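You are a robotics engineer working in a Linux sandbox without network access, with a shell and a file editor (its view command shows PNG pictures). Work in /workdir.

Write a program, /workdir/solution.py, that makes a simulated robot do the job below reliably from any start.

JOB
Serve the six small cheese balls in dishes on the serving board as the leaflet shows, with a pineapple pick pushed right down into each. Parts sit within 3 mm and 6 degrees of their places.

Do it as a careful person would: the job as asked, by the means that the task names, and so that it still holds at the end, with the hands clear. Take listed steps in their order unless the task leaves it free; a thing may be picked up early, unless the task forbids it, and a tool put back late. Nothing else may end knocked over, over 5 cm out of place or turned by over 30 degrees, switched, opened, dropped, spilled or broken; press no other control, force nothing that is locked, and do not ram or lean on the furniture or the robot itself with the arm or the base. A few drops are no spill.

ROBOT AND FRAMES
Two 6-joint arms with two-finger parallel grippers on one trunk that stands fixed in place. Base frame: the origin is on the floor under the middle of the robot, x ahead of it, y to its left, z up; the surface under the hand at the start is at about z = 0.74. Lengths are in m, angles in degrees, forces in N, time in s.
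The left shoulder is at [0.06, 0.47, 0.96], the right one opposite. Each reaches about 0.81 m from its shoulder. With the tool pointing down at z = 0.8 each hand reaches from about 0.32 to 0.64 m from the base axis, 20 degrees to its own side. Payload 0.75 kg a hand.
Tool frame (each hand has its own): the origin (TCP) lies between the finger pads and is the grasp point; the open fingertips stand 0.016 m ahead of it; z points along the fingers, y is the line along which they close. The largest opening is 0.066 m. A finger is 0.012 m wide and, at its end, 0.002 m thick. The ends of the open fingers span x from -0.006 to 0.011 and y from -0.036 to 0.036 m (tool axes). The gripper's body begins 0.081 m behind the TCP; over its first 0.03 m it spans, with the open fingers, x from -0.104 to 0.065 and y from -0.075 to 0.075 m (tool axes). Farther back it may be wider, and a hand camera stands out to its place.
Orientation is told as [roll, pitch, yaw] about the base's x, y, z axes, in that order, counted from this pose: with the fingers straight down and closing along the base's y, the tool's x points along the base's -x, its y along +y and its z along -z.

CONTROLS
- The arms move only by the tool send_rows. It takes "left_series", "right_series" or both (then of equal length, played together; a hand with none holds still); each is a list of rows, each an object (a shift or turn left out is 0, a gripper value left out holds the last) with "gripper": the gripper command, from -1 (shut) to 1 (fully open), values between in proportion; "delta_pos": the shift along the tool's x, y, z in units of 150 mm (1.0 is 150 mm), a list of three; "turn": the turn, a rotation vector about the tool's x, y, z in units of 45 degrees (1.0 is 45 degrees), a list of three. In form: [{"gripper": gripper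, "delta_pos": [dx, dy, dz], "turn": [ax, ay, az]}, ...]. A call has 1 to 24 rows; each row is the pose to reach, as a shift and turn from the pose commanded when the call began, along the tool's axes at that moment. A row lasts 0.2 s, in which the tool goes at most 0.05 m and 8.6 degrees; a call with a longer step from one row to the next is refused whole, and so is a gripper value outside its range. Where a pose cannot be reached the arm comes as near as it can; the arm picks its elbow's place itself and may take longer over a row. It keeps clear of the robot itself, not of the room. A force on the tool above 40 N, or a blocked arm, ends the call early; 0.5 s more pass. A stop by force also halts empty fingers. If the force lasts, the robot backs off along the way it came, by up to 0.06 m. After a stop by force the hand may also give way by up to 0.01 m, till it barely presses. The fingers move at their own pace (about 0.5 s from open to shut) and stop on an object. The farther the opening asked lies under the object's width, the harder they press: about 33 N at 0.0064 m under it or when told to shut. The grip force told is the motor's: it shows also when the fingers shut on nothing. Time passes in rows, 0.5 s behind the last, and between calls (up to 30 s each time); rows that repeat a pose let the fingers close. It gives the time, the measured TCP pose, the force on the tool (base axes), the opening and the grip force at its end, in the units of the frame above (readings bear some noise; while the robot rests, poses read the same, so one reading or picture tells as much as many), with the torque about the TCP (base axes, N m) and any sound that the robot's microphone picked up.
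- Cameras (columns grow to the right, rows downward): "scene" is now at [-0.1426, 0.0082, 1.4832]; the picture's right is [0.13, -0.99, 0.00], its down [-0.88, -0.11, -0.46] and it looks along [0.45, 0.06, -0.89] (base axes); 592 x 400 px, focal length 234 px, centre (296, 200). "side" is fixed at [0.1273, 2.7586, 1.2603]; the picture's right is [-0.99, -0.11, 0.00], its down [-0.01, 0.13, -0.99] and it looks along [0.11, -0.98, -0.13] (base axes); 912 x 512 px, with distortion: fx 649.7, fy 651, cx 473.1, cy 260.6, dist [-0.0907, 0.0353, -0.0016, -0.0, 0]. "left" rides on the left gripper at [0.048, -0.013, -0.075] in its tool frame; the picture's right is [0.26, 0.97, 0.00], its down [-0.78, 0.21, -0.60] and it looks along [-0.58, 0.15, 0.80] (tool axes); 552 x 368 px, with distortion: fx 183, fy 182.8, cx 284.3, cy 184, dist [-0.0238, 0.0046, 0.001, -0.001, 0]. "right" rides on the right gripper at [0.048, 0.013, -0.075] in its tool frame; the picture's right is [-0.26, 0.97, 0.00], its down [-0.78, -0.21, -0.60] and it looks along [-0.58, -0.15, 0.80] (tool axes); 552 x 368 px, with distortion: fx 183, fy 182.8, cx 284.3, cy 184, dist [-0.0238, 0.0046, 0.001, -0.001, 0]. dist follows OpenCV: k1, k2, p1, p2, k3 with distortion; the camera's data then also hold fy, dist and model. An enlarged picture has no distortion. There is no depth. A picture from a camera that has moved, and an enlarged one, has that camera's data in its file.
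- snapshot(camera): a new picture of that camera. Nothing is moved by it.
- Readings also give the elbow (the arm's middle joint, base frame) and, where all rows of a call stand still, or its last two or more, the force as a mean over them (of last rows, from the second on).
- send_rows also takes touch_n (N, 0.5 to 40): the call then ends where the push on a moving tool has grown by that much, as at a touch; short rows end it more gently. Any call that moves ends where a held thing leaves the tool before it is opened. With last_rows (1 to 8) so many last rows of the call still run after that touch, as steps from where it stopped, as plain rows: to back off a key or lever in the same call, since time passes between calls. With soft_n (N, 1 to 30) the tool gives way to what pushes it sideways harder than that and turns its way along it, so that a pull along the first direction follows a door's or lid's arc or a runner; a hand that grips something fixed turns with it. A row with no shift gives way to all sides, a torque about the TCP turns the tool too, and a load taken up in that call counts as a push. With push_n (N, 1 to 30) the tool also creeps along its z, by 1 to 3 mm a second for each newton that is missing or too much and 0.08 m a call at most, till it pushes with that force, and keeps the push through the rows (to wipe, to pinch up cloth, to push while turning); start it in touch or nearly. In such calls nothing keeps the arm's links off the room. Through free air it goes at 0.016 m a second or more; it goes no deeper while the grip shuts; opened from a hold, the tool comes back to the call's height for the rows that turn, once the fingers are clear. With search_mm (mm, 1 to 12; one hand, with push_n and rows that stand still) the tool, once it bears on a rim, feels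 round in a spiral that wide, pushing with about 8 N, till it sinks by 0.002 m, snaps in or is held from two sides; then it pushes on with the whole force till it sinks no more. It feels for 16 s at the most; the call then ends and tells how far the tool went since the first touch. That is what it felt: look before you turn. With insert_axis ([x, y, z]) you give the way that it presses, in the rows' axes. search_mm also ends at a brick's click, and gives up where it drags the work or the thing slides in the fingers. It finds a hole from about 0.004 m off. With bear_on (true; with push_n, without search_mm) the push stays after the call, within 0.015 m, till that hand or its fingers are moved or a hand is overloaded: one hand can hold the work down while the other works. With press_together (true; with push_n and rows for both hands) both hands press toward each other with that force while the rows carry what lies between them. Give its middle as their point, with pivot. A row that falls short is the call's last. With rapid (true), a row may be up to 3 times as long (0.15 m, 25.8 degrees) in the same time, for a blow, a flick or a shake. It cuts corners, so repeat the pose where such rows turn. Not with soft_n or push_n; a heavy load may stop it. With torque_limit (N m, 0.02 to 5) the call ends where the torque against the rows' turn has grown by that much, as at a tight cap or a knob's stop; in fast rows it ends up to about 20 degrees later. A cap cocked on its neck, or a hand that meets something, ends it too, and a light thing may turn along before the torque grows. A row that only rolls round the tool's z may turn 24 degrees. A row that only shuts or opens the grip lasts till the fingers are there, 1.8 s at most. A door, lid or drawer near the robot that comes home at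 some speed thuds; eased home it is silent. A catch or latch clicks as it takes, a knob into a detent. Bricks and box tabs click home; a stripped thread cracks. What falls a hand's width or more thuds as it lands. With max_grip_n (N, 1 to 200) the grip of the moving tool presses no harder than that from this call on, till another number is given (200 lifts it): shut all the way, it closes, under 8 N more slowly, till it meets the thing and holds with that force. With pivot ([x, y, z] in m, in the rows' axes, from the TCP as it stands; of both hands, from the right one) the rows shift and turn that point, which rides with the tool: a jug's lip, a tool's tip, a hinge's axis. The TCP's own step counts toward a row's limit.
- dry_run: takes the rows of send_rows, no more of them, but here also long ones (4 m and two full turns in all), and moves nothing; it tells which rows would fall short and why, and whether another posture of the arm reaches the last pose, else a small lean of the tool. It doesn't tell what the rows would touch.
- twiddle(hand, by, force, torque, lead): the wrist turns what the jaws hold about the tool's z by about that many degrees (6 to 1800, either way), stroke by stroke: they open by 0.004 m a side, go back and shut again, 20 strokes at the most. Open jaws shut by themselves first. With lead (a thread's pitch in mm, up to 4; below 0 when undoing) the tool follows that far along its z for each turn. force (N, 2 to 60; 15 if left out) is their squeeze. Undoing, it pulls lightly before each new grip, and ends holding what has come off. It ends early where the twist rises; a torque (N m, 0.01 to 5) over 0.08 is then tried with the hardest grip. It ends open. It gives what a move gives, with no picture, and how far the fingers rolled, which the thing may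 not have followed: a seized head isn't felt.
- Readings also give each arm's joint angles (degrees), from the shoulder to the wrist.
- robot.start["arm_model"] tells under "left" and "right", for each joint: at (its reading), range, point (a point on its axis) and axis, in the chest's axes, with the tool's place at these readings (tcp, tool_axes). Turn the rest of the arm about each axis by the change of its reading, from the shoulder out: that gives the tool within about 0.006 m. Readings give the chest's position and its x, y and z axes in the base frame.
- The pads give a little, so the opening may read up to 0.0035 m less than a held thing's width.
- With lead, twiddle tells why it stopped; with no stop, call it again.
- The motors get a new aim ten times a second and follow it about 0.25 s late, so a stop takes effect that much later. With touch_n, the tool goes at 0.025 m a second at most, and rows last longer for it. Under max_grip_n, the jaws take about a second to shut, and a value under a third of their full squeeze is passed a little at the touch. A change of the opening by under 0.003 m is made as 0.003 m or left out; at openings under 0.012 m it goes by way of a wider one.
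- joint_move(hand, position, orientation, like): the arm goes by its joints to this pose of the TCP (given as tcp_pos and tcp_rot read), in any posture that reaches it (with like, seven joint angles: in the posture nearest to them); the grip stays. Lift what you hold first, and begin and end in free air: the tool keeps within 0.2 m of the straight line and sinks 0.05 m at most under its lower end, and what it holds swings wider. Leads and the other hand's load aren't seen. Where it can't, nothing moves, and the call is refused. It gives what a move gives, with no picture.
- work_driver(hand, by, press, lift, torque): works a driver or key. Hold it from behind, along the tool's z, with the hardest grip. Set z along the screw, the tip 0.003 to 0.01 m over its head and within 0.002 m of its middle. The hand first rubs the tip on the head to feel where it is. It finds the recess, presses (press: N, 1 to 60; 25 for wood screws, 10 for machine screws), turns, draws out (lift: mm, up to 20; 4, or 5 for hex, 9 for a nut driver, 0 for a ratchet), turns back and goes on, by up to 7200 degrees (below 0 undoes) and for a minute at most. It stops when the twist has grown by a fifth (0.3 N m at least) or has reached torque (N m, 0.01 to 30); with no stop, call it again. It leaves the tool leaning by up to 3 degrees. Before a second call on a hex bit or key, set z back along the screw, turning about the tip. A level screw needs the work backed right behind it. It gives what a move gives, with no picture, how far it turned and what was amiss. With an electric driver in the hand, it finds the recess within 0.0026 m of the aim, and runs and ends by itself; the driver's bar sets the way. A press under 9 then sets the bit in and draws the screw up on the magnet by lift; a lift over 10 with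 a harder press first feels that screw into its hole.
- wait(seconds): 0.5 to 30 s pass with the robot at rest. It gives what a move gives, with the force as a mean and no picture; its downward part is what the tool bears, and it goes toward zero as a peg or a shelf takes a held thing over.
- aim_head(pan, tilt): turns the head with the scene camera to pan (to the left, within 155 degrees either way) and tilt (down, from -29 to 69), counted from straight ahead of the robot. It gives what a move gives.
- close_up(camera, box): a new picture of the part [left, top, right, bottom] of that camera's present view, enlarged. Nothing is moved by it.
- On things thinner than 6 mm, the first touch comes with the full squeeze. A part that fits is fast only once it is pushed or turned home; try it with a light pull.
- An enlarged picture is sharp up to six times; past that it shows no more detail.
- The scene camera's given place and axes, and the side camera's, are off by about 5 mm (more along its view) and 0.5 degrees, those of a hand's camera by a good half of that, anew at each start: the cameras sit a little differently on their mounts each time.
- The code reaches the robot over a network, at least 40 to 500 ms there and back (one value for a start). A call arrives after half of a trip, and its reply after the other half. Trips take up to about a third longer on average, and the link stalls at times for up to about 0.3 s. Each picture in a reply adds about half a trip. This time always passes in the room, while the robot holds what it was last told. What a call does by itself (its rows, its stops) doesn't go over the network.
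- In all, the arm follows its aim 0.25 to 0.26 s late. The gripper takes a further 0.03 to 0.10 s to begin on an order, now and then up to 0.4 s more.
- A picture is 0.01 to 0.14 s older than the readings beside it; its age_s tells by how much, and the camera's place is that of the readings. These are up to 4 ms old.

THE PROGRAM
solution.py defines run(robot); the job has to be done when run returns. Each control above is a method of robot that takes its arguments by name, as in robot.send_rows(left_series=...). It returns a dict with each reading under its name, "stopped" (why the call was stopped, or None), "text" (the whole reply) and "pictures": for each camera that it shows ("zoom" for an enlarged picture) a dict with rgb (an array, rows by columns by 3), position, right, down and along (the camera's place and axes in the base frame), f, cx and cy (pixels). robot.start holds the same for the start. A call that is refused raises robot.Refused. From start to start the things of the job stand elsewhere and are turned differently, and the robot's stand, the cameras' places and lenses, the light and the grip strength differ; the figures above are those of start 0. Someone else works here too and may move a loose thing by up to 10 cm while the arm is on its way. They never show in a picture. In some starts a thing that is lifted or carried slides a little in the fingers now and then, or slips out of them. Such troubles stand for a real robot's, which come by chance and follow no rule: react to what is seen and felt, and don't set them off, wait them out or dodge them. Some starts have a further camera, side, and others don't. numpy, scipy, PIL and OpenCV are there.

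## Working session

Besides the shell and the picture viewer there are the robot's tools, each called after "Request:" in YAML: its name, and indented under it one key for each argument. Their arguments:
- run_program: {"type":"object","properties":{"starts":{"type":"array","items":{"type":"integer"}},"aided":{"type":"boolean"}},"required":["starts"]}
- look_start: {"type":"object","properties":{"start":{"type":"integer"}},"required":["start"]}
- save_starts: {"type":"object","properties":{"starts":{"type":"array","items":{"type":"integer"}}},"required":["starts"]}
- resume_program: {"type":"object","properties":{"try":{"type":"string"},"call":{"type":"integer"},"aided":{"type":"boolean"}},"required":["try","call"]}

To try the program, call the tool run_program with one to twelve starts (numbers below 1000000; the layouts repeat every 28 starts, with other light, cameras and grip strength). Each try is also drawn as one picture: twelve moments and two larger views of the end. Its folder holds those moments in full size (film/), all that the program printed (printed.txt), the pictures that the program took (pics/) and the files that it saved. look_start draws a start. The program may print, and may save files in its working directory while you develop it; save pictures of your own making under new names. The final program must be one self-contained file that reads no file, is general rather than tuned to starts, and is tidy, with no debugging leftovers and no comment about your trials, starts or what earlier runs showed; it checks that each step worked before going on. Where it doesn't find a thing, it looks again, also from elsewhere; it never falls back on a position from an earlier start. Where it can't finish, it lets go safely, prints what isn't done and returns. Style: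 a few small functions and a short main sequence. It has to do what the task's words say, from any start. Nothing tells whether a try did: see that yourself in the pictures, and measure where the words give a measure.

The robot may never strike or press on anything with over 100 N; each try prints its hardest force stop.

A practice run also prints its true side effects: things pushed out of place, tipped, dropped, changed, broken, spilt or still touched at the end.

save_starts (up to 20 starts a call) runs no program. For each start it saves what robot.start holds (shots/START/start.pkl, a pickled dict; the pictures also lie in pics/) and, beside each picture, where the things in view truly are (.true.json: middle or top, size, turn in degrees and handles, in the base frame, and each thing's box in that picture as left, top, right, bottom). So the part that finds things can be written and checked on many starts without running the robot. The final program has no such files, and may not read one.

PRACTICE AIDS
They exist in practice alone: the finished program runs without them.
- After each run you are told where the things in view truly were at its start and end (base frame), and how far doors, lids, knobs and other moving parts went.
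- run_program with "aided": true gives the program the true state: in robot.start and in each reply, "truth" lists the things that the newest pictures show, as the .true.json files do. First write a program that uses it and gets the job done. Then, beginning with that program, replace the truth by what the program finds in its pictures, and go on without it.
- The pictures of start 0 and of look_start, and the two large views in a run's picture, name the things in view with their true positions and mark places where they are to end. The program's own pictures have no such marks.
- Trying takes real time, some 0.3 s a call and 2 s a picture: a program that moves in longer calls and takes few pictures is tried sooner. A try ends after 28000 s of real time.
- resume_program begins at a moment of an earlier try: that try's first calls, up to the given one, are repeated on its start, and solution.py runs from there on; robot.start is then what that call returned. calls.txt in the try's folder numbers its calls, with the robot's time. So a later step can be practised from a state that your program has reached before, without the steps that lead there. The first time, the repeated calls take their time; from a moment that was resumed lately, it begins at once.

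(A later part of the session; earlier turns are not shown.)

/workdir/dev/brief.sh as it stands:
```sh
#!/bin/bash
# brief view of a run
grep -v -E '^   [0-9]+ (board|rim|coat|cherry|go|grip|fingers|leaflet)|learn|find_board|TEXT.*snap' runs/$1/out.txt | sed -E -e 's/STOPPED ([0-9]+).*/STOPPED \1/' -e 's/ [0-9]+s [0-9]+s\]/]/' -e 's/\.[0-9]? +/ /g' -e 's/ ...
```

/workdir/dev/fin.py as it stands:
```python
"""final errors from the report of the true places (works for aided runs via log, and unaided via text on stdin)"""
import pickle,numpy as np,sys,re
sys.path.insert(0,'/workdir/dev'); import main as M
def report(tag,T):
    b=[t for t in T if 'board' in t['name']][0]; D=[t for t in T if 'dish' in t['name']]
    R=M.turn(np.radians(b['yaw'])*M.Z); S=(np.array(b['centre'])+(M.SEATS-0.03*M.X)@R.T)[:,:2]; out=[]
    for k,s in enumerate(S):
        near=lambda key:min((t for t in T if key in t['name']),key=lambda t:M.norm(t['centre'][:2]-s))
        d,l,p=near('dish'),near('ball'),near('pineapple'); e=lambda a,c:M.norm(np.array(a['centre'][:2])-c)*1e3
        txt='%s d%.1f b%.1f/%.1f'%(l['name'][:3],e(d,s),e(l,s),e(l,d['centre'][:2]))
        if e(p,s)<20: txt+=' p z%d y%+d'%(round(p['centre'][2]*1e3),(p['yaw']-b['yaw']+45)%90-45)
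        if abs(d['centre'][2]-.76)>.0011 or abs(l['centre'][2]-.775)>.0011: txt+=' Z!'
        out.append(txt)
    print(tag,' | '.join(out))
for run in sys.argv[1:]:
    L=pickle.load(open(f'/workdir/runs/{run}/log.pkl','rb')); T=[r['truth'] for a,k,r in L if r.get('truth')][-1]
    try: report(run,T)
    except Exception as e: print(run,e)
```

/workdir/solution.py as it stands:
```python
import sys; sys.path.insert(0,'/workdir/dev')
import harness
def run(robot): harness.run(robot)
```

```bash
cd /workdir; sed -n 860,1280p dev/main.py
```

```text
        """Looks at the board from one attitude; gives the joint angles and the board's pose before the camera."""
        toward = (self.board.place - arm.shoulder) * [1, 1, 0]
        axes = attitude(np.arctan2(toward[1], toward[0]) + yaw, lean)
        places = self.board.place + height * Z - np.linspace(0, 0.4, 21)[:, None] * toward
        costs = self.strain(arm, places, np.tile(axes, (len(places), 1, 1))) + np.linspace(0, 6, 21)
        if costs.min() > HOPELESS:
            return None
        arm.travel(places[costs.argmin()], axes, BOARD_TOP + 0.11)
        view = arm.look()
        spread = np.r_[swings(self.board.place - view.eye, 7 * DEGREE * LEVEL), leeway(*0.012 * LEVEL)]
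        fit = locate(view, board_shape(), self.board, spread, 0.003)
        if fit.quality > 0.35:
            self.handle_votes += handle_vote(view, fit)
            return arm.q, view.axes.T @ (fit.place - view.eye), view.axes.T @ fit.axes

    def calibrate(self, arm):
        self.park(but=arm)
        sightings, fingertips_found = [], False
        for yaw, lean, height in ((0, 25, 0.16), (-50, 20, 0.11), (50, 20, 0.11), (0, 30, 0.07), (-25, 5, 0.08),
                                  (70, 30, 0.08), (-70, 30, 0.08), (25, 10, 0.12), (0, 15, 0.14)):
            sighting = self.sight_board(arm, yaw * DEGREE, lean * DEGREE, height)
            fingertips_found = fingertips_found or arm.find_fingertips()
            if sighting:
                sightings.append(sighting)
                if (arm.learn(sightings, self.board) < 4).sum() >= 6 and fingertips_found:
                    return
        raise Trouble("the pictures of the board do not agree")

    def prepare(self):
        self.park()
        self.robot.aim_head(pan=0, tilt=50)
        self.lens = View(self.robot.close_up(camera="scene", box=[0, 0, 592, 400])["pictures"]["zoom"])
        self.leaflet = locate(self.lens, [LEAFLET], Fit(np.array([0.67, 0.02, TABLE]), LEVEL),
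                              leeway(0.15 * X, 0.1 * Y, turns=[12 * DEGREE * Z]), 0.008)
        for _ in range(5):
            try:
                self.find_board()
                before = self.board
                for arm in self.arms:
                    arm.errors = np.zeros(12)
                    self.calibrate(arm)
                self.find_board()
                if norm(self.board.place - before.place) < 0.002:
                    self.board = self.board if self.handle_votes > 0 else about_face(self.board)
                    return True
            except (Trouble, self.robot.Refused) as trouble:
                print("calibration:", trouble)
        return False

    # ------------------------------------------------------------ measuring from close by

    def held_bodies(self, arm):
        load = arm.load
        return [body(load.kind, arm.place + arm.axes @ load.place, arm.axes @ load.axes)] if load else []

    def measure_board(self, arm):
        view = arm.look().without(self.held_bodies(arm), 0.004)
        spread = leeway(0.008 * X, 0.008 * Y, 0.003 * Z, turns=DEGREE * np.diag([0.7, 0.7, 2]))
        dished = self.dished() + [self.seat_under(part.place) for part in self.parts if part.kind is DISH]
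        level = Fit(self.board.place * [1, 1, 0] + BOARD_TOP * Z, turn(heading(self.board.axes) * Z))
        fit = locate(view, board_shape(dished, self.dishes), level, spread, 0.0015)
        if fit.quality < 0.3:
            raise Trouble("the board is no longer where it was")
        self.board = fit

    def measure_stack(self, view, seat, count, lifted=0.0005):
        """The seat and the lowest count parts on it, each measured against the one below."""
        stack, sunk = [Fit(self.board.place + self.board.axes @ SEATS[seat], self.board.axes)], BOARD_TOP
        for kind in [DISH, SPIKED] if count == len(LAYERS) and seat in self.snapped else LAYERS[:count]:
            base, sunk = stack[-1].place - sunk * Z, kind.seated
            guess = Fit(base + kind.seated * Z, turn(heading(self.board.axes) * Z))
            above = [body(upper, base + upper.seated * Z) for upper in LAYERS[kind.layer + 1:count]]
            clear = view.without(above, 0.003)
            if kind is DISH:
                fit = locate_turned(clear, kind.shape, guess, 0.005 * LEVEL, 15 * DEGREE * LEVEL[:2])
            else:
                shifts = np.diag([0.002, 0.002, 0.01] if kind is PICK else [0.006, 0.006, lifted])
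                spread = leeway(*shifts, turns=[] if kind is BALL else DEGREE * np.diag([5, 5, 15]))
                fit = locate(clear.without([ring(0.0243, stack[1].place)], 0.0008, False), kind.shape, guess, spread)
            if fit.quality < 0.3:
                self.absences[seat] += 1
                if self.absences[seat] > 1:
                    self.reopen(seat, kind.layer)
                raise Trouble("a part does not show on its seat")
            stack.append(fit)
        if count and self.layers[seat]:  # the rim of a seated dish tells the board's height best
            stack[0] = stack[0]._replace(place=view.at_height(stack[0].place, stack[1].place[2] - RIM_UP))
        return stack

    def look_at(self, arm, seat, kind):
        return arm.look(np.r_[self.seat(seat, kind) + sphere(0.03, 40), self.seat(seat, DISH) + sphere(0.036, 40)])

    def measure_seat(self, arm, seat, kind, axes=LEVEL):
        """The stack on a seat, up to the part of this kind, which had those axes before."""
        self.measure_board(arm)
        view = self.look_at(arm, seat, kind)
        *stack, top = self.measure_stack(view, seat, kind.layer + 1)
        return stack + [top._replace(axes=ball_axes(view, top.place, axes)) if kind is BALL else top]

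    def measure_load(self, arm, view):
        """Measures the held part, which may have slid in the fingers."""
        load, (x, y, z) = arm.load, arm.axes.T
        guess = Fit(arm.place + arm.axes @ load.place, arm.axes @ load.axes)
        shifts, turns = [0.007 * x, 0.0015 * y, 0.007 * z], [15 * DEGREE * y, 5 * DEGREE * np.cross(y, Z)]
        if load.kind is BALL:
            fit = locate(view, BALL.shape, guess, leeway(*shifts))
        else:
            fit = locate_turned(view, load.kind.shape, guess, shifts, turns)
        if fit.quality < 0.25:
            raise Trouble("the part does not show between the fingers")
        arm.load = load._replace(place=arm.axes.T @ (fit.place - arm.place), axes=arm.axes.T @ fit.axes)
        return fit

    def measure_part(self, arm, part):
        """Measures a part that is not in a dish."""
        kind, shifts = part.kind, np.diag([0.003, 0.003, 0.005])
        if self.on_board(part.place):
            self.measure_board(arm)
        view = arm.look(part.place + sphere(kind.width / 2 + 0.025, 40))
        guess = part if kind is PICK else Fit(part.place, LEVEL)
        fit = locate(view, kind.shape[:1], guess, leeway(0.016 * X, 0.016 * Y, 0.008 * Z), 0.0015)
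        if kind is DISH:
            fit = locate_turned(view, DISH.shape, fit, shifts, 20 * DEGREE * LEVEL[:2])
        elif kind is BALL:
            fit = locate(view, BALL.shape, fit, leeway(*shifts))
            fit = fit._replace(axes=ball_axes(view, fit.place, part.axes))
        elif tilt(part.axes) > FALLEN:
            fit = lying_pick(view, fit.place + CHERRY_UP * fit.axes[:, 2], 0.01, 20 * DEGREE)
        else:
            fit = locate(view, PICK.shape, fit, leeway(*shifts, turns=DEGREE * np.diag([3, 3, 45])))
        if fit.quality < (0.5 if kind is PICK else 0.35) or name_of(view, kind, fit) != part.name:
            raise Trouble(f"the {part.name} is not where it was seen")
        return fit

    def misfit(self, arm, seat, kind):
        """How far the part on a seat is from sitting well, as a share of what is allowed."""
        *stack, part = self.measure_seat(arm, seat, kind)
        aside = max(norm((part.place - fit.place)[:2]) for fit in stack[:2])
        high = part.place[2] - home_of(kind, stack)[2]
        askew = max(tilt(part.axes), (kind is PICK) * abs(twist(part.axes, self.board.axes)))
        unclear = (kind is DISH) * 2 * (1 - part.quality)
        return max(aside / (0.0045 if kind is DISH else 0.003), high / 0.004, askew / (6 * DEGREE), unclear)

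    # ------------------------------------------------------------ handling

    def hover(self, arm, kind, place, axes, lean, height):
        """Brings the hand over a place, in the best posture with this lean."""
        (cost,), (hand,) = self.postures(arm, kind, place, axes, [lean], putting=bool(arm.load))
        if cost > HOPELESS:
            raise Trouble("the place is out of reach")
        self.park(but=arm)
        arm.travel(place + kind.bite * hand[:, 2] + height * Z, hand, kind.travel)
        return hand

    def examine(self, arm, part, lean):
        """Measures a part from above, with open fingers; gives it, last, with the stack under it."""
        seat = self.seat_under(part.place)
        self.hover(arm, part.kind, part.place, part.axes, lean, 0.06)
        arm.grip(part.kind.opening)
        self.mistaken.append(part.place)
        if seat is None or part.kind is DISH:
            stack = [self.measure_part(arm, part)]
        else:
            stack = self.measure_seat(arm, seat, part.kind, part.axes)
        self.mistaken.pop()
        return stack

    def above_floor(self, kind, tips, hand):
        """These fingertips, raised as far as the board or a dish's rim under them asks."""
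        ends = tips + np.outer([-1, 1], (kind.opening / 2 + 0.002) * hand[:, 1])
        rim = any(norm((self.seat(k, DISH) - ends)[:, :2], axis=1).min() < 0.03 for k in self.dished())
        floor = self.board.place[2] + 0.0015 + 0.01 * rim if self.on_board(tips) else TABLE + 0.002
        return np.r_[tips[:2], max(tips[2], floor + 0.005 * norm(hand[:2, 2]))]

    def grasp(self, arm, part, seen):
        """Closes the fingers on a part that has been measured; gives its pose between them."""
        kind, hand, fallen = part.kind, fall(part.axes).T @ arm.axes, fall(seen.axes)
        hand = fallen @ turn((kind is PICK) * twist(hand @ DOWN, fallen.T @ seen.axes) * Z) @ hand
        tips = self.above_floor(kind, seen.place + kind.bite * hand[:, 2], hand)
        arm.go(tips + (kind.top + 0.014) * Z, hand, within=0.002)
        arm.go(tips, hand, within=0.0012, tries=3, pace=0.012)
        arm.grip(0.001, max_grip_n=kind.squeeze)
        if abs(arm.width - kind.width + 0.0005) > 0.003:
            self.mistaken.append(part.place)
            raise Trouble(f"the fingers missed the {part.name}")
        across, tipped = arm.axes[:, 1], fall(seen.axes, 6 * DEGREE)
        return Fit(seen.place - across * ((seen.place - arm.place) @ across),
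                   tipped @ turn(heading(tipped.T @ arm.axes @ DOWN) * Z))

    def lift(self, arm, part, held, lean):
        self.parts = [other for other in self.parts if other is not part]
        arm.load = part._replace(place=arm.axes.T @ (held.place - arm.place), axes=arm.axes.T @ held.axes)
        arm.lean, arm.source = lean, (arm.place, arm.axes)
        if part.kind is not PICK and not self.on_board(held.place):
            self.vacated.append(held.place - part.kind.foot * Z)
        arm.rise(arm.place[2] + part.kind.foot + 0.01)

    def aim(self, arm, seat):
        """Holds the load upright and square over a seat; gives it, last, with the stack under it."""
        kind = arm.load.kind
        square, height = kind is PICK and arm.lean > STEEP, kind.travel - kind.seated + 0.005
        hand = self.hover(arm, kind, self.seat(seat, kind), self.board.axes, arm.lean, height)
        self.measure_board(arm)
        goal = self.seat(seat, kind)
        for _ in range(3):
            arm.go(goal + 0.04 * Z - hand @ arm.load.place, hand)
            view = arm.look(np.r_[goal + sphere(0.036, 40) - 0.015 * kind.layer * Z, arm.place + sphere(0.033, 40)])
            held = self.measure_load(arm, view)
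            spin = np.cross(held.axes[:, 2], Z) + square * twist(held.axes, self.board.axes) * Z
            if norm(spin) < 3 * DEGREE:
                break
            hand = turn(spin) @ arm.axes
        view = view.without(self.held_bodies(arm))
        stack = self.measure_stack(view, seat, kind.layer)
        if tilt(ball_axes(view, stack[-1].place) if kind is PICK else stack[-1].axes) > 8 * DEGREE:
            self.reopen(seat, kind.layer - 1)
            raise Trouble("the part below has tipped")
        return stack + [held]

    def insert(self, arm, seat, tips, hand):
        """Lowers the point of the held pick into the hole of the ball."""
        before = arm.load
        arm.step(tips - 0.016 * Z, hand, pace=0.006)
        self.measure_load(arm, self.look_at(arm, seat, PICK))
        slid = norm(arm.load.place - before.place - PICK.foot * (arm.load.axes - before.axes)[:, 2])
        if arm.place[2] > tips[2] - 0.011 or slid > 0.006:
            raise Trouble("the pick misses the hole")
        arm.load = None

    def put(self, arm, seat, final):
        """Lowers the held part onto a seat; a pick is pushed home only on its final one."""
        part, (*stack, held) = arm.load, self.aim(arm, seat)
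        kind, hand, offset = part.kind, arm.axes, held.place - arm.place
        home = home_of(kind, stack)
        mouth = np.r_[stack[-1].place[:2], home[2]] if kind is PICK else home
        start = mouth + (kind.entry - kind.foot) * Z + kind.foot * held.axes[:, 2] - offset
        arm.go(start, hand, within=0.0016 if kind is BALL else 0.0011, tries=5, pace=0.012)
        if kind is PICK:
            self.insert(arm, seat, start, hand)
        if final:
            self.finish(arm, kind, seat, stack, home - offset, hand)
        else:
            arm.go(mouth - offset + 0.002 * Z, hand, within=0.0015, pace=0.006)
        arm.let_go(kind.release)
        self.parts.insert(0, part._replace(place=self.seat(seat, kind), axes=turn(heading(held.axes) * Z)))

    def push_home(self, arm, seat, tips, hand):
        """Pushes the pick in the fingers down, harder and harder, until it snaps into the ball."""
        arm.go(tips + 0.002 * Z, hand, within=0.0012, tries=2, pace=0.006)
        for force in (3, 6, 10, 15, 20, 25):
            if seat in self.snapped or arm.place[2] < tips[2] - 0.004:
                break
            if 2 * force > PICK.squeeze:
                arm.grip(0.001, max_grip_n=2 * force)
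            arm.press(tips + 0.001 * Z, hand, force)
        arm.step(tips + 0.001 * Z, hand, pace=0.006)

    def finish(self, arm, kind, seat, stack, tips, hand):
        """Brings the part in the fingers home; a ball, with its pick or without, is centred just clear of its dish."""
        if kind is PICK and seat not in self.snapped:
            self.push_home(arm, seat, tips, hand)
        centring = kind is BALL or seat in self.snapped
        arm.go(self.above_floor(DISH, tips + 0.001 * (1 + centring) * Z, hand), hand, within=0.0014, pace=0.006)
        for _ in range(6 * centring):
            _, dish, top = self.measure_stack(self.look_at(arm, seat, kind), seat, kind.layer + 1, lifted=0.004)
            ball = top.place - (kind is PICK) * CUBE_UP * top.axes[:, 2]
            miss = home_of(BALL, stack) - stack[1].place + dish.place + 0.0022 * Z - ball
            if norm(miss * [1, 1, 0.4]) < 0.0009:
                break
            arm.go(arm.place + miss, hand, within=0.0009, tries=3, pace=0.006)

    def adjust(self, arm, kind, seat, stack, held):
        """Sets the ball or the pick in the fingers right without lifting it off its seat."""
        spin = turn((kind is PICK) * twist(held.axes, self.board.axes) * Z)
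        self.finish(arm, kind, seat, stack, home_of(kind, stack) - spin @ (held.place - arm.place), spin @ arm.axes)
        arm.let_go(kind.release)

    def put_back(self, arm):
        """Returns the held part to where it was taken from."""
        kind, (place, axes) = arm.load.kind, arm.source
        self.park(but=arm)
        arm.travel(place + 0.03 * Z, axes, kind.travel)
        arm.go(place + 0.028 * Z, axes, within=0.001)
        arm.step(place + 0.002 * Z, axes, pace=0.006)
        arm.let_go(kind.opening)
        self.parts = []

    def shift(self, part):
        """Lays a part that no hand can bring to a seat from where it lies on a better place, better turned."""
        cost, *way = min(self.shifts(part), key=lambda way: way[0], default=[HOPELESS])
        if cost >= HOPELESS or part.kind is PICK and tilt(part.axes) < FALLEN:
            self.mistaken.append(part.place)
            raise Trouble(f"no hand can bring the {part.name} to its seat")
        arm, lean, spin, place = way
        held = self.grasp(arm, part, self.examine(arm, part, lean)[-1])
        there = place + spin @ (arm.place - held.place), spin @ arm.axes
        self.lift(arm, part, held, lean)
        arm.source, self.troubles = there, self.troubles + 1
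        self.put_back(arm)

    # ------------------------------------------------------------ the course of the job

    def check(self, arm, seat, kind):
        """Counts the part on a seat as done if it sits well; the more it took, the less is asked."""
        misfit = self.misfit(arm, seat, kind)
        self.checks[seat, kind.layer] += 1
        tries = self.checks[seat, kind.layer]
        if misfit < min(0.65 + 0.05 * tries, 1) and (kind is not PICK or seat in self.snapped or tries > 2):
            self.layers[seat], self.troubles, self.absences[seat], self.goal = kind.layer + 1, 0, 0, None
            self.parts = [other for other in self.parts if self.seat_under(other.place) != seat]

    def reopen(self, seat, layer):
        """Counts the parts on a seat from this layer up as not done."""
        self.layers[seat], self.absences[seat] = min(self.layers[seat], max(layer, 0)), 0

    def next_step(self):
        """The first step of the leaflet that is not done, with its open seats."""
        for name, kind, seats in STEPS:
            waiting = [seat for seat in seats if self.layers[seat] == kind.layer]
            if waiting:
                return name, kind, waiting

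    def advance(self, name, kind, waiting):
        """Makes one move toward finishing a step."""
        if self.holder() and self.holder().load.name != name:
            self.put_back(self.holder())
        if not self.parts or not self.knows(name):
            self.survey(name, kind)
        parts = [part for part in self.parts if part.name == name][:len(waiting)]
        move = self.choose(kind, parts, waiting)
        if move:
            self.play(move)
        elif self.holder():
            self.put_back(self.holder())
        else:
            self.shift(max(parts, key=lambda part: tilt(part.axes)))

    def play(self, move):
        """Takes a part, seats it and checks it; one that lies otherwise than thought is only noted."""
        _, arm, part, lean, seat, self.goal = move
        kind = part.kind
        if not arm.load:
            *stack, seen = self.examine(arm, part, lean)
            if seen.axes[:, 2] @ part.axes[:, 2] < np.cos(FALLEN):
                others = [other for other in self.parts if other is not part]
                self.parts = [part._replace(place=seen.place, axes=seen.axes)] + others
                return
            held = self.grasp(arm, part, seen)
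            if stack and self.seat_under(part.place) == seat and tilt(seen.axes) < FALLEN:
                self.adjust(arm, kind, seat, stack, held)
            else:
                self.lift(arm, part, held, lean)
        final = seat == self.goal and (kind is not PICK or lean > STEEP)
        if arm.load:
            self.put(arm, seat, final)
        if final:
            self.check(arm, seat, kind)

    def inspect(self, seat):
        """Looks at a finished seat once more; it is done only if it still sits well."""
        place = self.seat(seat, PICK)
        costs = {arm: self.postures(arm, PICK, place, self.board.axes)[0] + 3 * arm.parked for arm in self.arms}
        arm = min(costs, key=lambda arm: costs[arm].min())
        self.reopen(seat, PICK.layer)
        self.hover(arm, PICK, place, self.board.axes, LEANS[costs[arm].argmin()], 0.055)
        if self.misfit(arm, seat, PICK) < 0.77:
            self.layers[seat] = len(LAYERS)

    def recover(self):
        """Gets the hands clear after a trouble; a part that keeps giving trouble is put back."""
        self.troubles, self.parts = self.troubles + 1, []
        for arm in self.arms:
            if arm.load and self.troubles % 3 == 0:
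                self.put_back(arm)
            elif not arm.load and not arm.parked:
                arm.let_go(arm.width + 0.007)
        self.park()

    def attempt(self, action, *arguments):
        try:
            action(*arguments)
        except (Trouble, self.robot.Refused) as trouble:
            print("Trouble:", trouble)
            with suppress(Trouble, self.robot.Refused):
                self.recover()

    def serve(self):
        for _ in range(MOST_MOVES):
            step = self.next_step()
            if step and self.troubles <= MOST_TROUBLES:
                self.attempt(self.advance, *step)

    def review(self):
        """Goes over the finished board, where a dish may have shifted in its recess; tells if that left work to do."""
        if self.next_step():
            return False
        self.attempt(self.find_dishes)
        for seat in np.argsort([self.seat(k, DISH)[1] for k in range(len(SEATS))]):
            self.attempt(self.inspect, seat)
        return bool(self.next_step())

    def leave(self):
        """Ends with empty hands, out of the way."""
        if self.holder():
            self.attempt(self.put_back, self.holder())
        self.attempt(self.park)


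def run(robot):
    job = Job(robot)
    if job.prepare():
        job.serve()
        for _ in range(3):
            if not job.review():
                break
            job.serve()
    job.leave()
    step = job.next_step()
    print(f"Not done: {step[0]} on {len(step[2])} seats, and what follows." if step else "All six are served.")
```

```bash
cd /workdir; for s in 1 3 4 10 11 12 14 16 17 21 24 27; do echo "== $s"; dev/brief.sh 022_start$s | grep '^\*' | head -30; done; python3 dev/fin.py 022_start{1,3,4,10,11,12,14,16,17,21,24,27}
```

```text
== 1
* [54] survey dish(413,221,758,99) dish(278,76,758,99) dish(291,325,758,99) dish(574,112,758,99) dish(437,303,758,99) dish(562,270,758,98)
* [186] survey papri(313,-265,761,98) papri(302,-332,761,98) pecan(324,-198,761,95) chive(395,-210,761,89) chive(383,-277,761,89) pecan(373,-344,761,76)
* [384] survey pick(579,-349,768,73) pick(585,-393,768,73) pick(573,-304,768,72) pick(554,-170,768,71) pick(566,-260,768,71) pick(560,-215,768,69)
* Trouble: the hand does not get there
* [537] survey pick(566,-260,768,73) pick(553,-170,768,72) pick(572,-304,768,70)
* All six are served.
* END calls 766 sim 1700 real 1643
== 3
* [56] survey dish(296,304,758,99) dish(424,264,758,98) dish(635,246,758,98) dish(456,347,758,98) dish(344,389,758,98) dish(458,445,758,97)
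* Trouble: the fingers missed the dish
* [96] survey dish(296,304,758,98) dish(424,264,758,98) dish(533,402,758,98) dish(344,389,758,98) dish(458,446,758,98)
* [230] survey papri(283,-265,761,96) papri(276,-331,761,96) pecan(288,-197,761,94) chive(352,-270,761,85) chive(358,-203,761,85) pecan(348,-338,761,81)
* [456] survey pick(540,-335,768,69) pick(536,-378,768,69) pick(532,-424,768,69) pick(544,-291,768,68) pick(551,-200,768,68) pick(547,-246,768,67)
* [867] survey pick(301,72,798,70)
* All six are served.
* END calls 925 sim 1722 real 1687
== 4
* [57] survey dish(329,236,758,99) dish(681,370,758,99) dish(455,229,758,99) dish(313,333,758,98) dish(531,327,758,98) dish(387,485,758,98)
*    STOPPED 67
* Trouble: stopped in row 7 (left hand): the held thing left the tool; the commanded pose is now the measured one
* [77] survey dish(329,236,758,99) dish(455,229,758,99) dish(682,370,758,98) dish(531,327,758,98) dish(313,333,758,98) dish(387,485,758,98)
* [209] survey papri(328,-277,761,98) papri(335,-345,761,97) pecan(322,-209,761,95) chive(400,-270,761,89) chive(394,-203,761,88) pecan(406,-338,761,87)
* [500] survey pick(561,-322,768,74) pick(561,-367,768,72) pick(561,-186,768,71) pick(561,-277,768,71) pick(561,-231,768,69) pick(562,-141,768,65)
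* [929] survey pick(458,-21,798,70) pick(379,55,798,63)
* All six are served.
* END calls 1076 sim 1865 real 1940
== 10
* [54] survey dish(430,236,758,99) dish(263,388,758,99) dish(271,275,758,99) dish(389,389,758,99) dish(550,228,758,99) dish(562,453,758,99)
* Trouble: the fingers missed the dish
* [184] survey dish(279,319,758,99)
*    STOPPED 195
* Trouble: stopped in row 7 (left hand): the held thing left the tool; the commanded pose is now the measured one
* [205] survey dish(280,314,758,99)
* [237] survey papri(282,-253,761,97) papri(298,-318,761,95) pecan(264,-187,761,93) chive(333,-169,761,92) chive(350,-234,761,90) pecan(367,-299,761,83)
* [559] survey pick(483,-162,768,74) pick(509,-338,768,70) pick(490,-206,768,69) pick(515,-383,768,69) pick(496,-251,768,68) pick(502,-295,768,67)
* All six are served.
* END calls 834 sim 1765 real 1675
== 11
* [55] survey dish(482,367,758,99) dish(312,269,758,99) dish(604,297,758,98) dish(466,249,758,98) dish(354,456,758,98) dish(446,480,758,98)
* [195] survey papri(292,-310,761,98) papri(295,-378,761,97) pecan(289,-243,761,94) chive(364,-307,761,90) pecan(367,-374,761,89) chive(360,-239,761,86)
* [450] survey pick(478,-246,768,73) pick(468,-202,768,73) pick(498,-333,768,71) pick(519,-421,768,71) pick(488,-289,768,70) pick(508,-377,768,70)
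* All six are served.
* END calls 998 sim 1633 real 1777
== 12
* [54] survey dish(396,218,758,99) dish(267,412,758,99) dish(382,370,758,99) dish(528,347,758,99) dish(496,258,758,99) dish(393,497,758,99)
* Trouble: the fingers missed the dish
* [164] survey dish(267,412,758,99) dish(340,451,758,99)
* [216] survey papri(304,-280,761,97) papri(321,-214,761,97) pecan(338,-147,761,94) chive(408,-165,761,88) chive(391,-232,761,88) pecan(374,-299,761,79)
* [476] survey pick(562,-352,768,74) pick(546,-395,768,73) pick(577,-309,768,71) pick(593,-266,768,69) pick(608,-223,768,68) pick(623,-180,768,68)
* All six are served.
* END calls 873 sim 1554 real 1596
== 14
* [51] survey dish(396,170,758,99) dish(273,324,758,99) dish(283,243,758,99) dish(509,223,758,99) dish(379,361,758,99) dish(510,337,758,98)
* [204] survey papri(255,-303,761,97) papri(266,-236,761,97) pecan(276,-168,761,94) chive(347,-180,761,89) pecan(326,-314,761,88) chive(337,-247,761,88)
* Trouble: the fingers missed the chive ball
* [359] survey papri(255,-303,761,97) papri(266,-236,761,97) chive(305,-187,761,94)
* [464] survey pick(485,-377,768,72) pick(457,-153,768,72) pick(468,-243,768,71) pick(474,-287,768,71) pick(480,-332,768,70) pick(462,-198,768,69)
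* All six are served.
* END calls 748 sim 1320 real 1332
== 16
* [57] survey dish(292,263,758,99) dish(448,210,758,99) dish(384,506,758,98) dish(386,377,758,98) dish(554,235,758,98) dish(254,447,758,98)
* [190] survey papri(277,-335,761,97) papri(298,-400,761,96) chive(345,-313,761,94) pecan(256,-270,761,93) chive(324,-248,761,93) pecan(367,-378,761,85)
* Trouble: a part does not show on its seat
* [278] survey papri(277,-335,761,97) papri(298,-400,761,96) chive(345,-313,761,94) chive(437,87,774,79)
*    283 ball_axes tilt 80 az -52
* [283] NO MOVE
*    287 ball_axes tilt 80 az -52
* [311] survey papri(277,-335,761,97) papri(298,-401,761,96) chive(345,-313,761,94) chive(447,204,761,87)
*    316 ball_axes tilt 80 az -36
*    320 ball_axes tilt 80 az -36
* Trouble: a part does not show on its seat
* [371] survey papri(277,-335,761,97) papri(298,-400,761,96) chive(345,-313,761,94) chive(450,203,761,88)
*    376 ball_axes tilt 80 az -15
*    379 ball_axes tilt 80 az -15
*    402 ball_axes tilt 80 az -10
*    406 ball_axes tilt 80 az -28
*    415 ball_axes tilt 80 az -28
*    437 ball_axes tilt 80 az 83
*    441 ball_axes tilt 80 az 51
*    450 ball_axes tilt 80 az 51
*    469 ball_axes tilt 80 az -19
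*    478 ball_axes tilt 48 az 20
*    483 ball_axes tilt 51 az 22
* [603] survey pick(513,-250,768,77) pick(493,-338,768,76) pick(503,-294,768,76) pick(524,-205,768,75) pick(482,-382,768,73) pick(534,-162,768,69)
* All six are served.
* END calls 902 sim 1793 real 1841
== 17
* [59] survey dish(432,332,758,99) dish(331,278,758,99) dish(529,312,758,99) dish(430,440,758,98) dish(303,361,758,98) dish(520,446,758,98) dish(658,329,758,42)
*    STOPPED 68
* Trouble: stopped in row 7 (left hand): the held thing left the tool; the commanded pose is now the measured one
* [78] survey dish(432,332,758,99) dish(331,278,758,99) dish(430,440,758,98) dish(533,310,758,98) dish(303,361,758,98) dish(520,446,758,98) dish(658,329,758,43)
* [226] survey papri(331,-323,761,98) papri(356,-386,761,96) pecan(307,-259,761,94) chive(374,-233,761,94) chive(399,-297,761,92) pecan(424,-360,761,85)
* [584] survey pick(559,-383,768,77) pick(561,-338,768,76) pick(567,-158,768,74) pick(562,-293,768,73) pick(564,-248,768,72) pick(565,-203,768,72)
* Trouble: the hand does not get there
* [848] survey pick(559,-382,768,75) pick(567,-202,768,72) pick(477,56,798,69)
* All six are served.
* END calls 1089 sim 2145 real 2087
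== 21
* [51] survey dish(288,201,758,99) dish(428,222,758,99) dish(555,206,758,99) dish(612,343,758,99) dish(272,339,758,98) dish(375,421,758,98)
* [183] survey papri(328,-265,761,98) papri(333,-333,761,97) pecan(323,-198,761,95) chive(399,-259,761,86) chive(393,-192,761,84) pecan(405,-327,761,83)
* Trouble: the fingers missed the paprika ball
* [360] survey papri(351,-235,761,98)
* [394] survey pick(537,-336,768,73) pick(550,-202,768,71) pick(533,-380,768,71) pick(554,-158,768,70) pick(542,-291,768,69) pick(546,-247,768,68)
* [789] survey pick(324,-6,798,67)
* All six are served.
* END calls 845 sim 1657 real 1666
== 24
* [55] survey dish(359,245,758,98) dish(544,246,758,98) dish(517,380,758,98) dish(459,281,758,98) dish(387,394,758,98) dish(261,415,758,97)
* [186] survey papri(322,-234,761,98) papri(315,-301,761,98) pecan(330,-167,761,95) chive(400,-175,761,91) chive(393,-242,761,90) pecan(385,-310,761,86)
* [461] survey pick(530,-352,768,74) pick(528,-397,768,73) pick(532,-307,768,73) pick(539,-173,768,72) pick(534,-263,768,71) pick(537,-218,768,70)
* [780] survey pick(460,27,798,70)
* All six are served.
* END calls 837 sim 1613 real 1602
== 27
* [53] survey dish(470,193,758,99) dish(345,188,758,99) dish(565,392,758,99) dish(550,276,758,98) dish(298,344,758,98) dish(465,356,758,98)
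* [193] survey papri(301,-216,761,98) papri(311,-283,761,97) pecan(291,-148,761,93) pecan(383,-272,761,90) chive(363,-137,761,88) chive(373,-205,761,87)
* [463] survey pick(472,-298,768,75) pick(466,-343,768,74) pick(484,-209,768,74) pick(478,-253,768,74) pick(490,-164,768,72) pick(497,-119,768,71)
* All six are served.
* END calls 886 sim 1490 real 1517
022_start1 pec d1.4 b1.0/1.0 | pap d0.0 b0.0/0.0 | chi d1.4 b0.0/1.4 p z805 y+0 | pec d0.0 b1.0/1.0 p z805 y+0 | pap d1.4 b1.0/1.0 p z805 y+1 | chi d1.0 b1.4/2.2
022_start3 pec d1.6 b2.2/1.0 p z805 y+0 | pap d0.8 b2.0/2.0 | chi d1.5 b2.1/1.4 p z805 y+0 | pec d1.9 b2.2/1.4 p z805 y+0 | pap d2.6 b2.6/0.0 | chi d1.4 b2.4/1.0
022_start4 pec d1.3 b1.9/1.0 | pap d1.9 b1.1/1.0 | chi d1.9 b0.3/2.2 p z805 y+0 | pec d1.7 b1.3/1.4 | pap d0.4 b0.4/0.0 p z805 y+0 | chi d0.7 b0.7/0.0 p z805 y+0
022_start10 pec d0.9 b2.0/2.0 | pap d1.8 b1.0/1.4 p z805 y+0 | chi d0.4 b1.8/1.4 | pec d1.0 b1.3/2.0 p z805 y-1 | pap d1.1 b1.1/0.0 p z805 y+0 | chi d1.3 b1.3/0.0
022_start11 pec d1.5 b1.3/1.0 p z805 y+0 | pap d1.8 b1.4/1.0 p z805 y+0 | chi d1.2 b1.7/2.8 | pec d1.1 b0.5/1.4 p z805 y-1 | pap d0.5 b0.5/0.0 | chi d1.8 b0.6/2.2
022_start12 pec d0.4 b1.2/1.0 p z805 y+0 | pap d1.7 b1.7/1.0 p z805 y+0 | chi d0.2 b1.1/1.0 p z805 y+0 | pec d0.4 b0.7/1.0 | pap d1.9 b2.5/1.0 | chi d0.8 b1.1/1.0
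022_start14 pec d0.9 b0.9/0.0 | pap d1.5 b1.5/0.0 p z805 y-1 | chi d0.5 b1.2/1.0 | pec d1.7 b0.8/2.2 | pap d1.2 b0.5/1.0 p z805 y+1 | chi d1.1 b1.2/1.0 p z805 y+1
022_start16 pec d1.7 b0.7/1.0 | pap d0.9 b2.2/1.4 | chi d0.8 b0.7/1.0 p z805 y+0 | pec d0.1 b0.1/0.0 p z805 y+0 | pap d1.1 b0.8/1.0 p z805 y+0 | chi d1.7 b1.9/1.0
022_start17 pec d1.3 b1.3/1.4 | pap d0.8 b0.2/1.0 | chi d1.9 b1.0/1.0 p z805 y+1 | pec d2.0 b1.0/1.0 p z805 y-1 | pap d1.5 b0.5/1.0 p z805 y+0 | chi d1.7 b1.0/1.0
022_start21 pec d1.4 b1.7/2.0 p z805 y+0 | pap d0.6 b1.6/2.2 p z805 y+1 | chi d0.2 b1.3/1.4 | pec d1.5 b1.2/2.2 | pap d1.2 b1.0/2.2 | chi d0.3 b1.5/1.4 p z805 y-1
022_start24 pec d1.6 b1.6/0.0 | pap d2.0 b2.0/0.0 | chi d1.7 b0.3/1.4 p z805 y+0 | pec d1.6 b1.6/0.0 p z805 y+0 | pap d1.2 b1.2/0.0 p z805 y+0 | chi d0.5 b0.5/0.0
022_start27 pec d0.7 b0.3/1.0 p z805 y+1 | pap d2.2 b2.7/1.0 | chi d3.0 b1.6/1.4 p z805 y+0 | pec d2.0 b0.6/1.4 p z805 y+0 | pap d0.7 b0.9/1.4 | chi d0.7 b0.7/0.0
```

```bash
cd /workdir; cp solution.py dev/wrapper_solution.py; cp dev/main.py solution.py; awk 'length>120' solution.py | wc -l; grep -n -E 'truth|open\(|import ' solution.py; python3 -c "import solution"
```

```text
0
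7:import copy
8:from collections import Counter, namedtuple
9:from contextlib import suppress
11:import cv2
12:import numpy as np
13:from scipy.optimize import least_squares
14:from scipy.spatial.transform import Rotation
15:from scipy.stats import qmc
942:                    self.reopen(seat, kind.layer)
1075:            self.reopen(seat, kind.layer - 1)
1171:    def reopen(self, seat, layer):
1223:        self.reopen(seat, PICK.layer)
```

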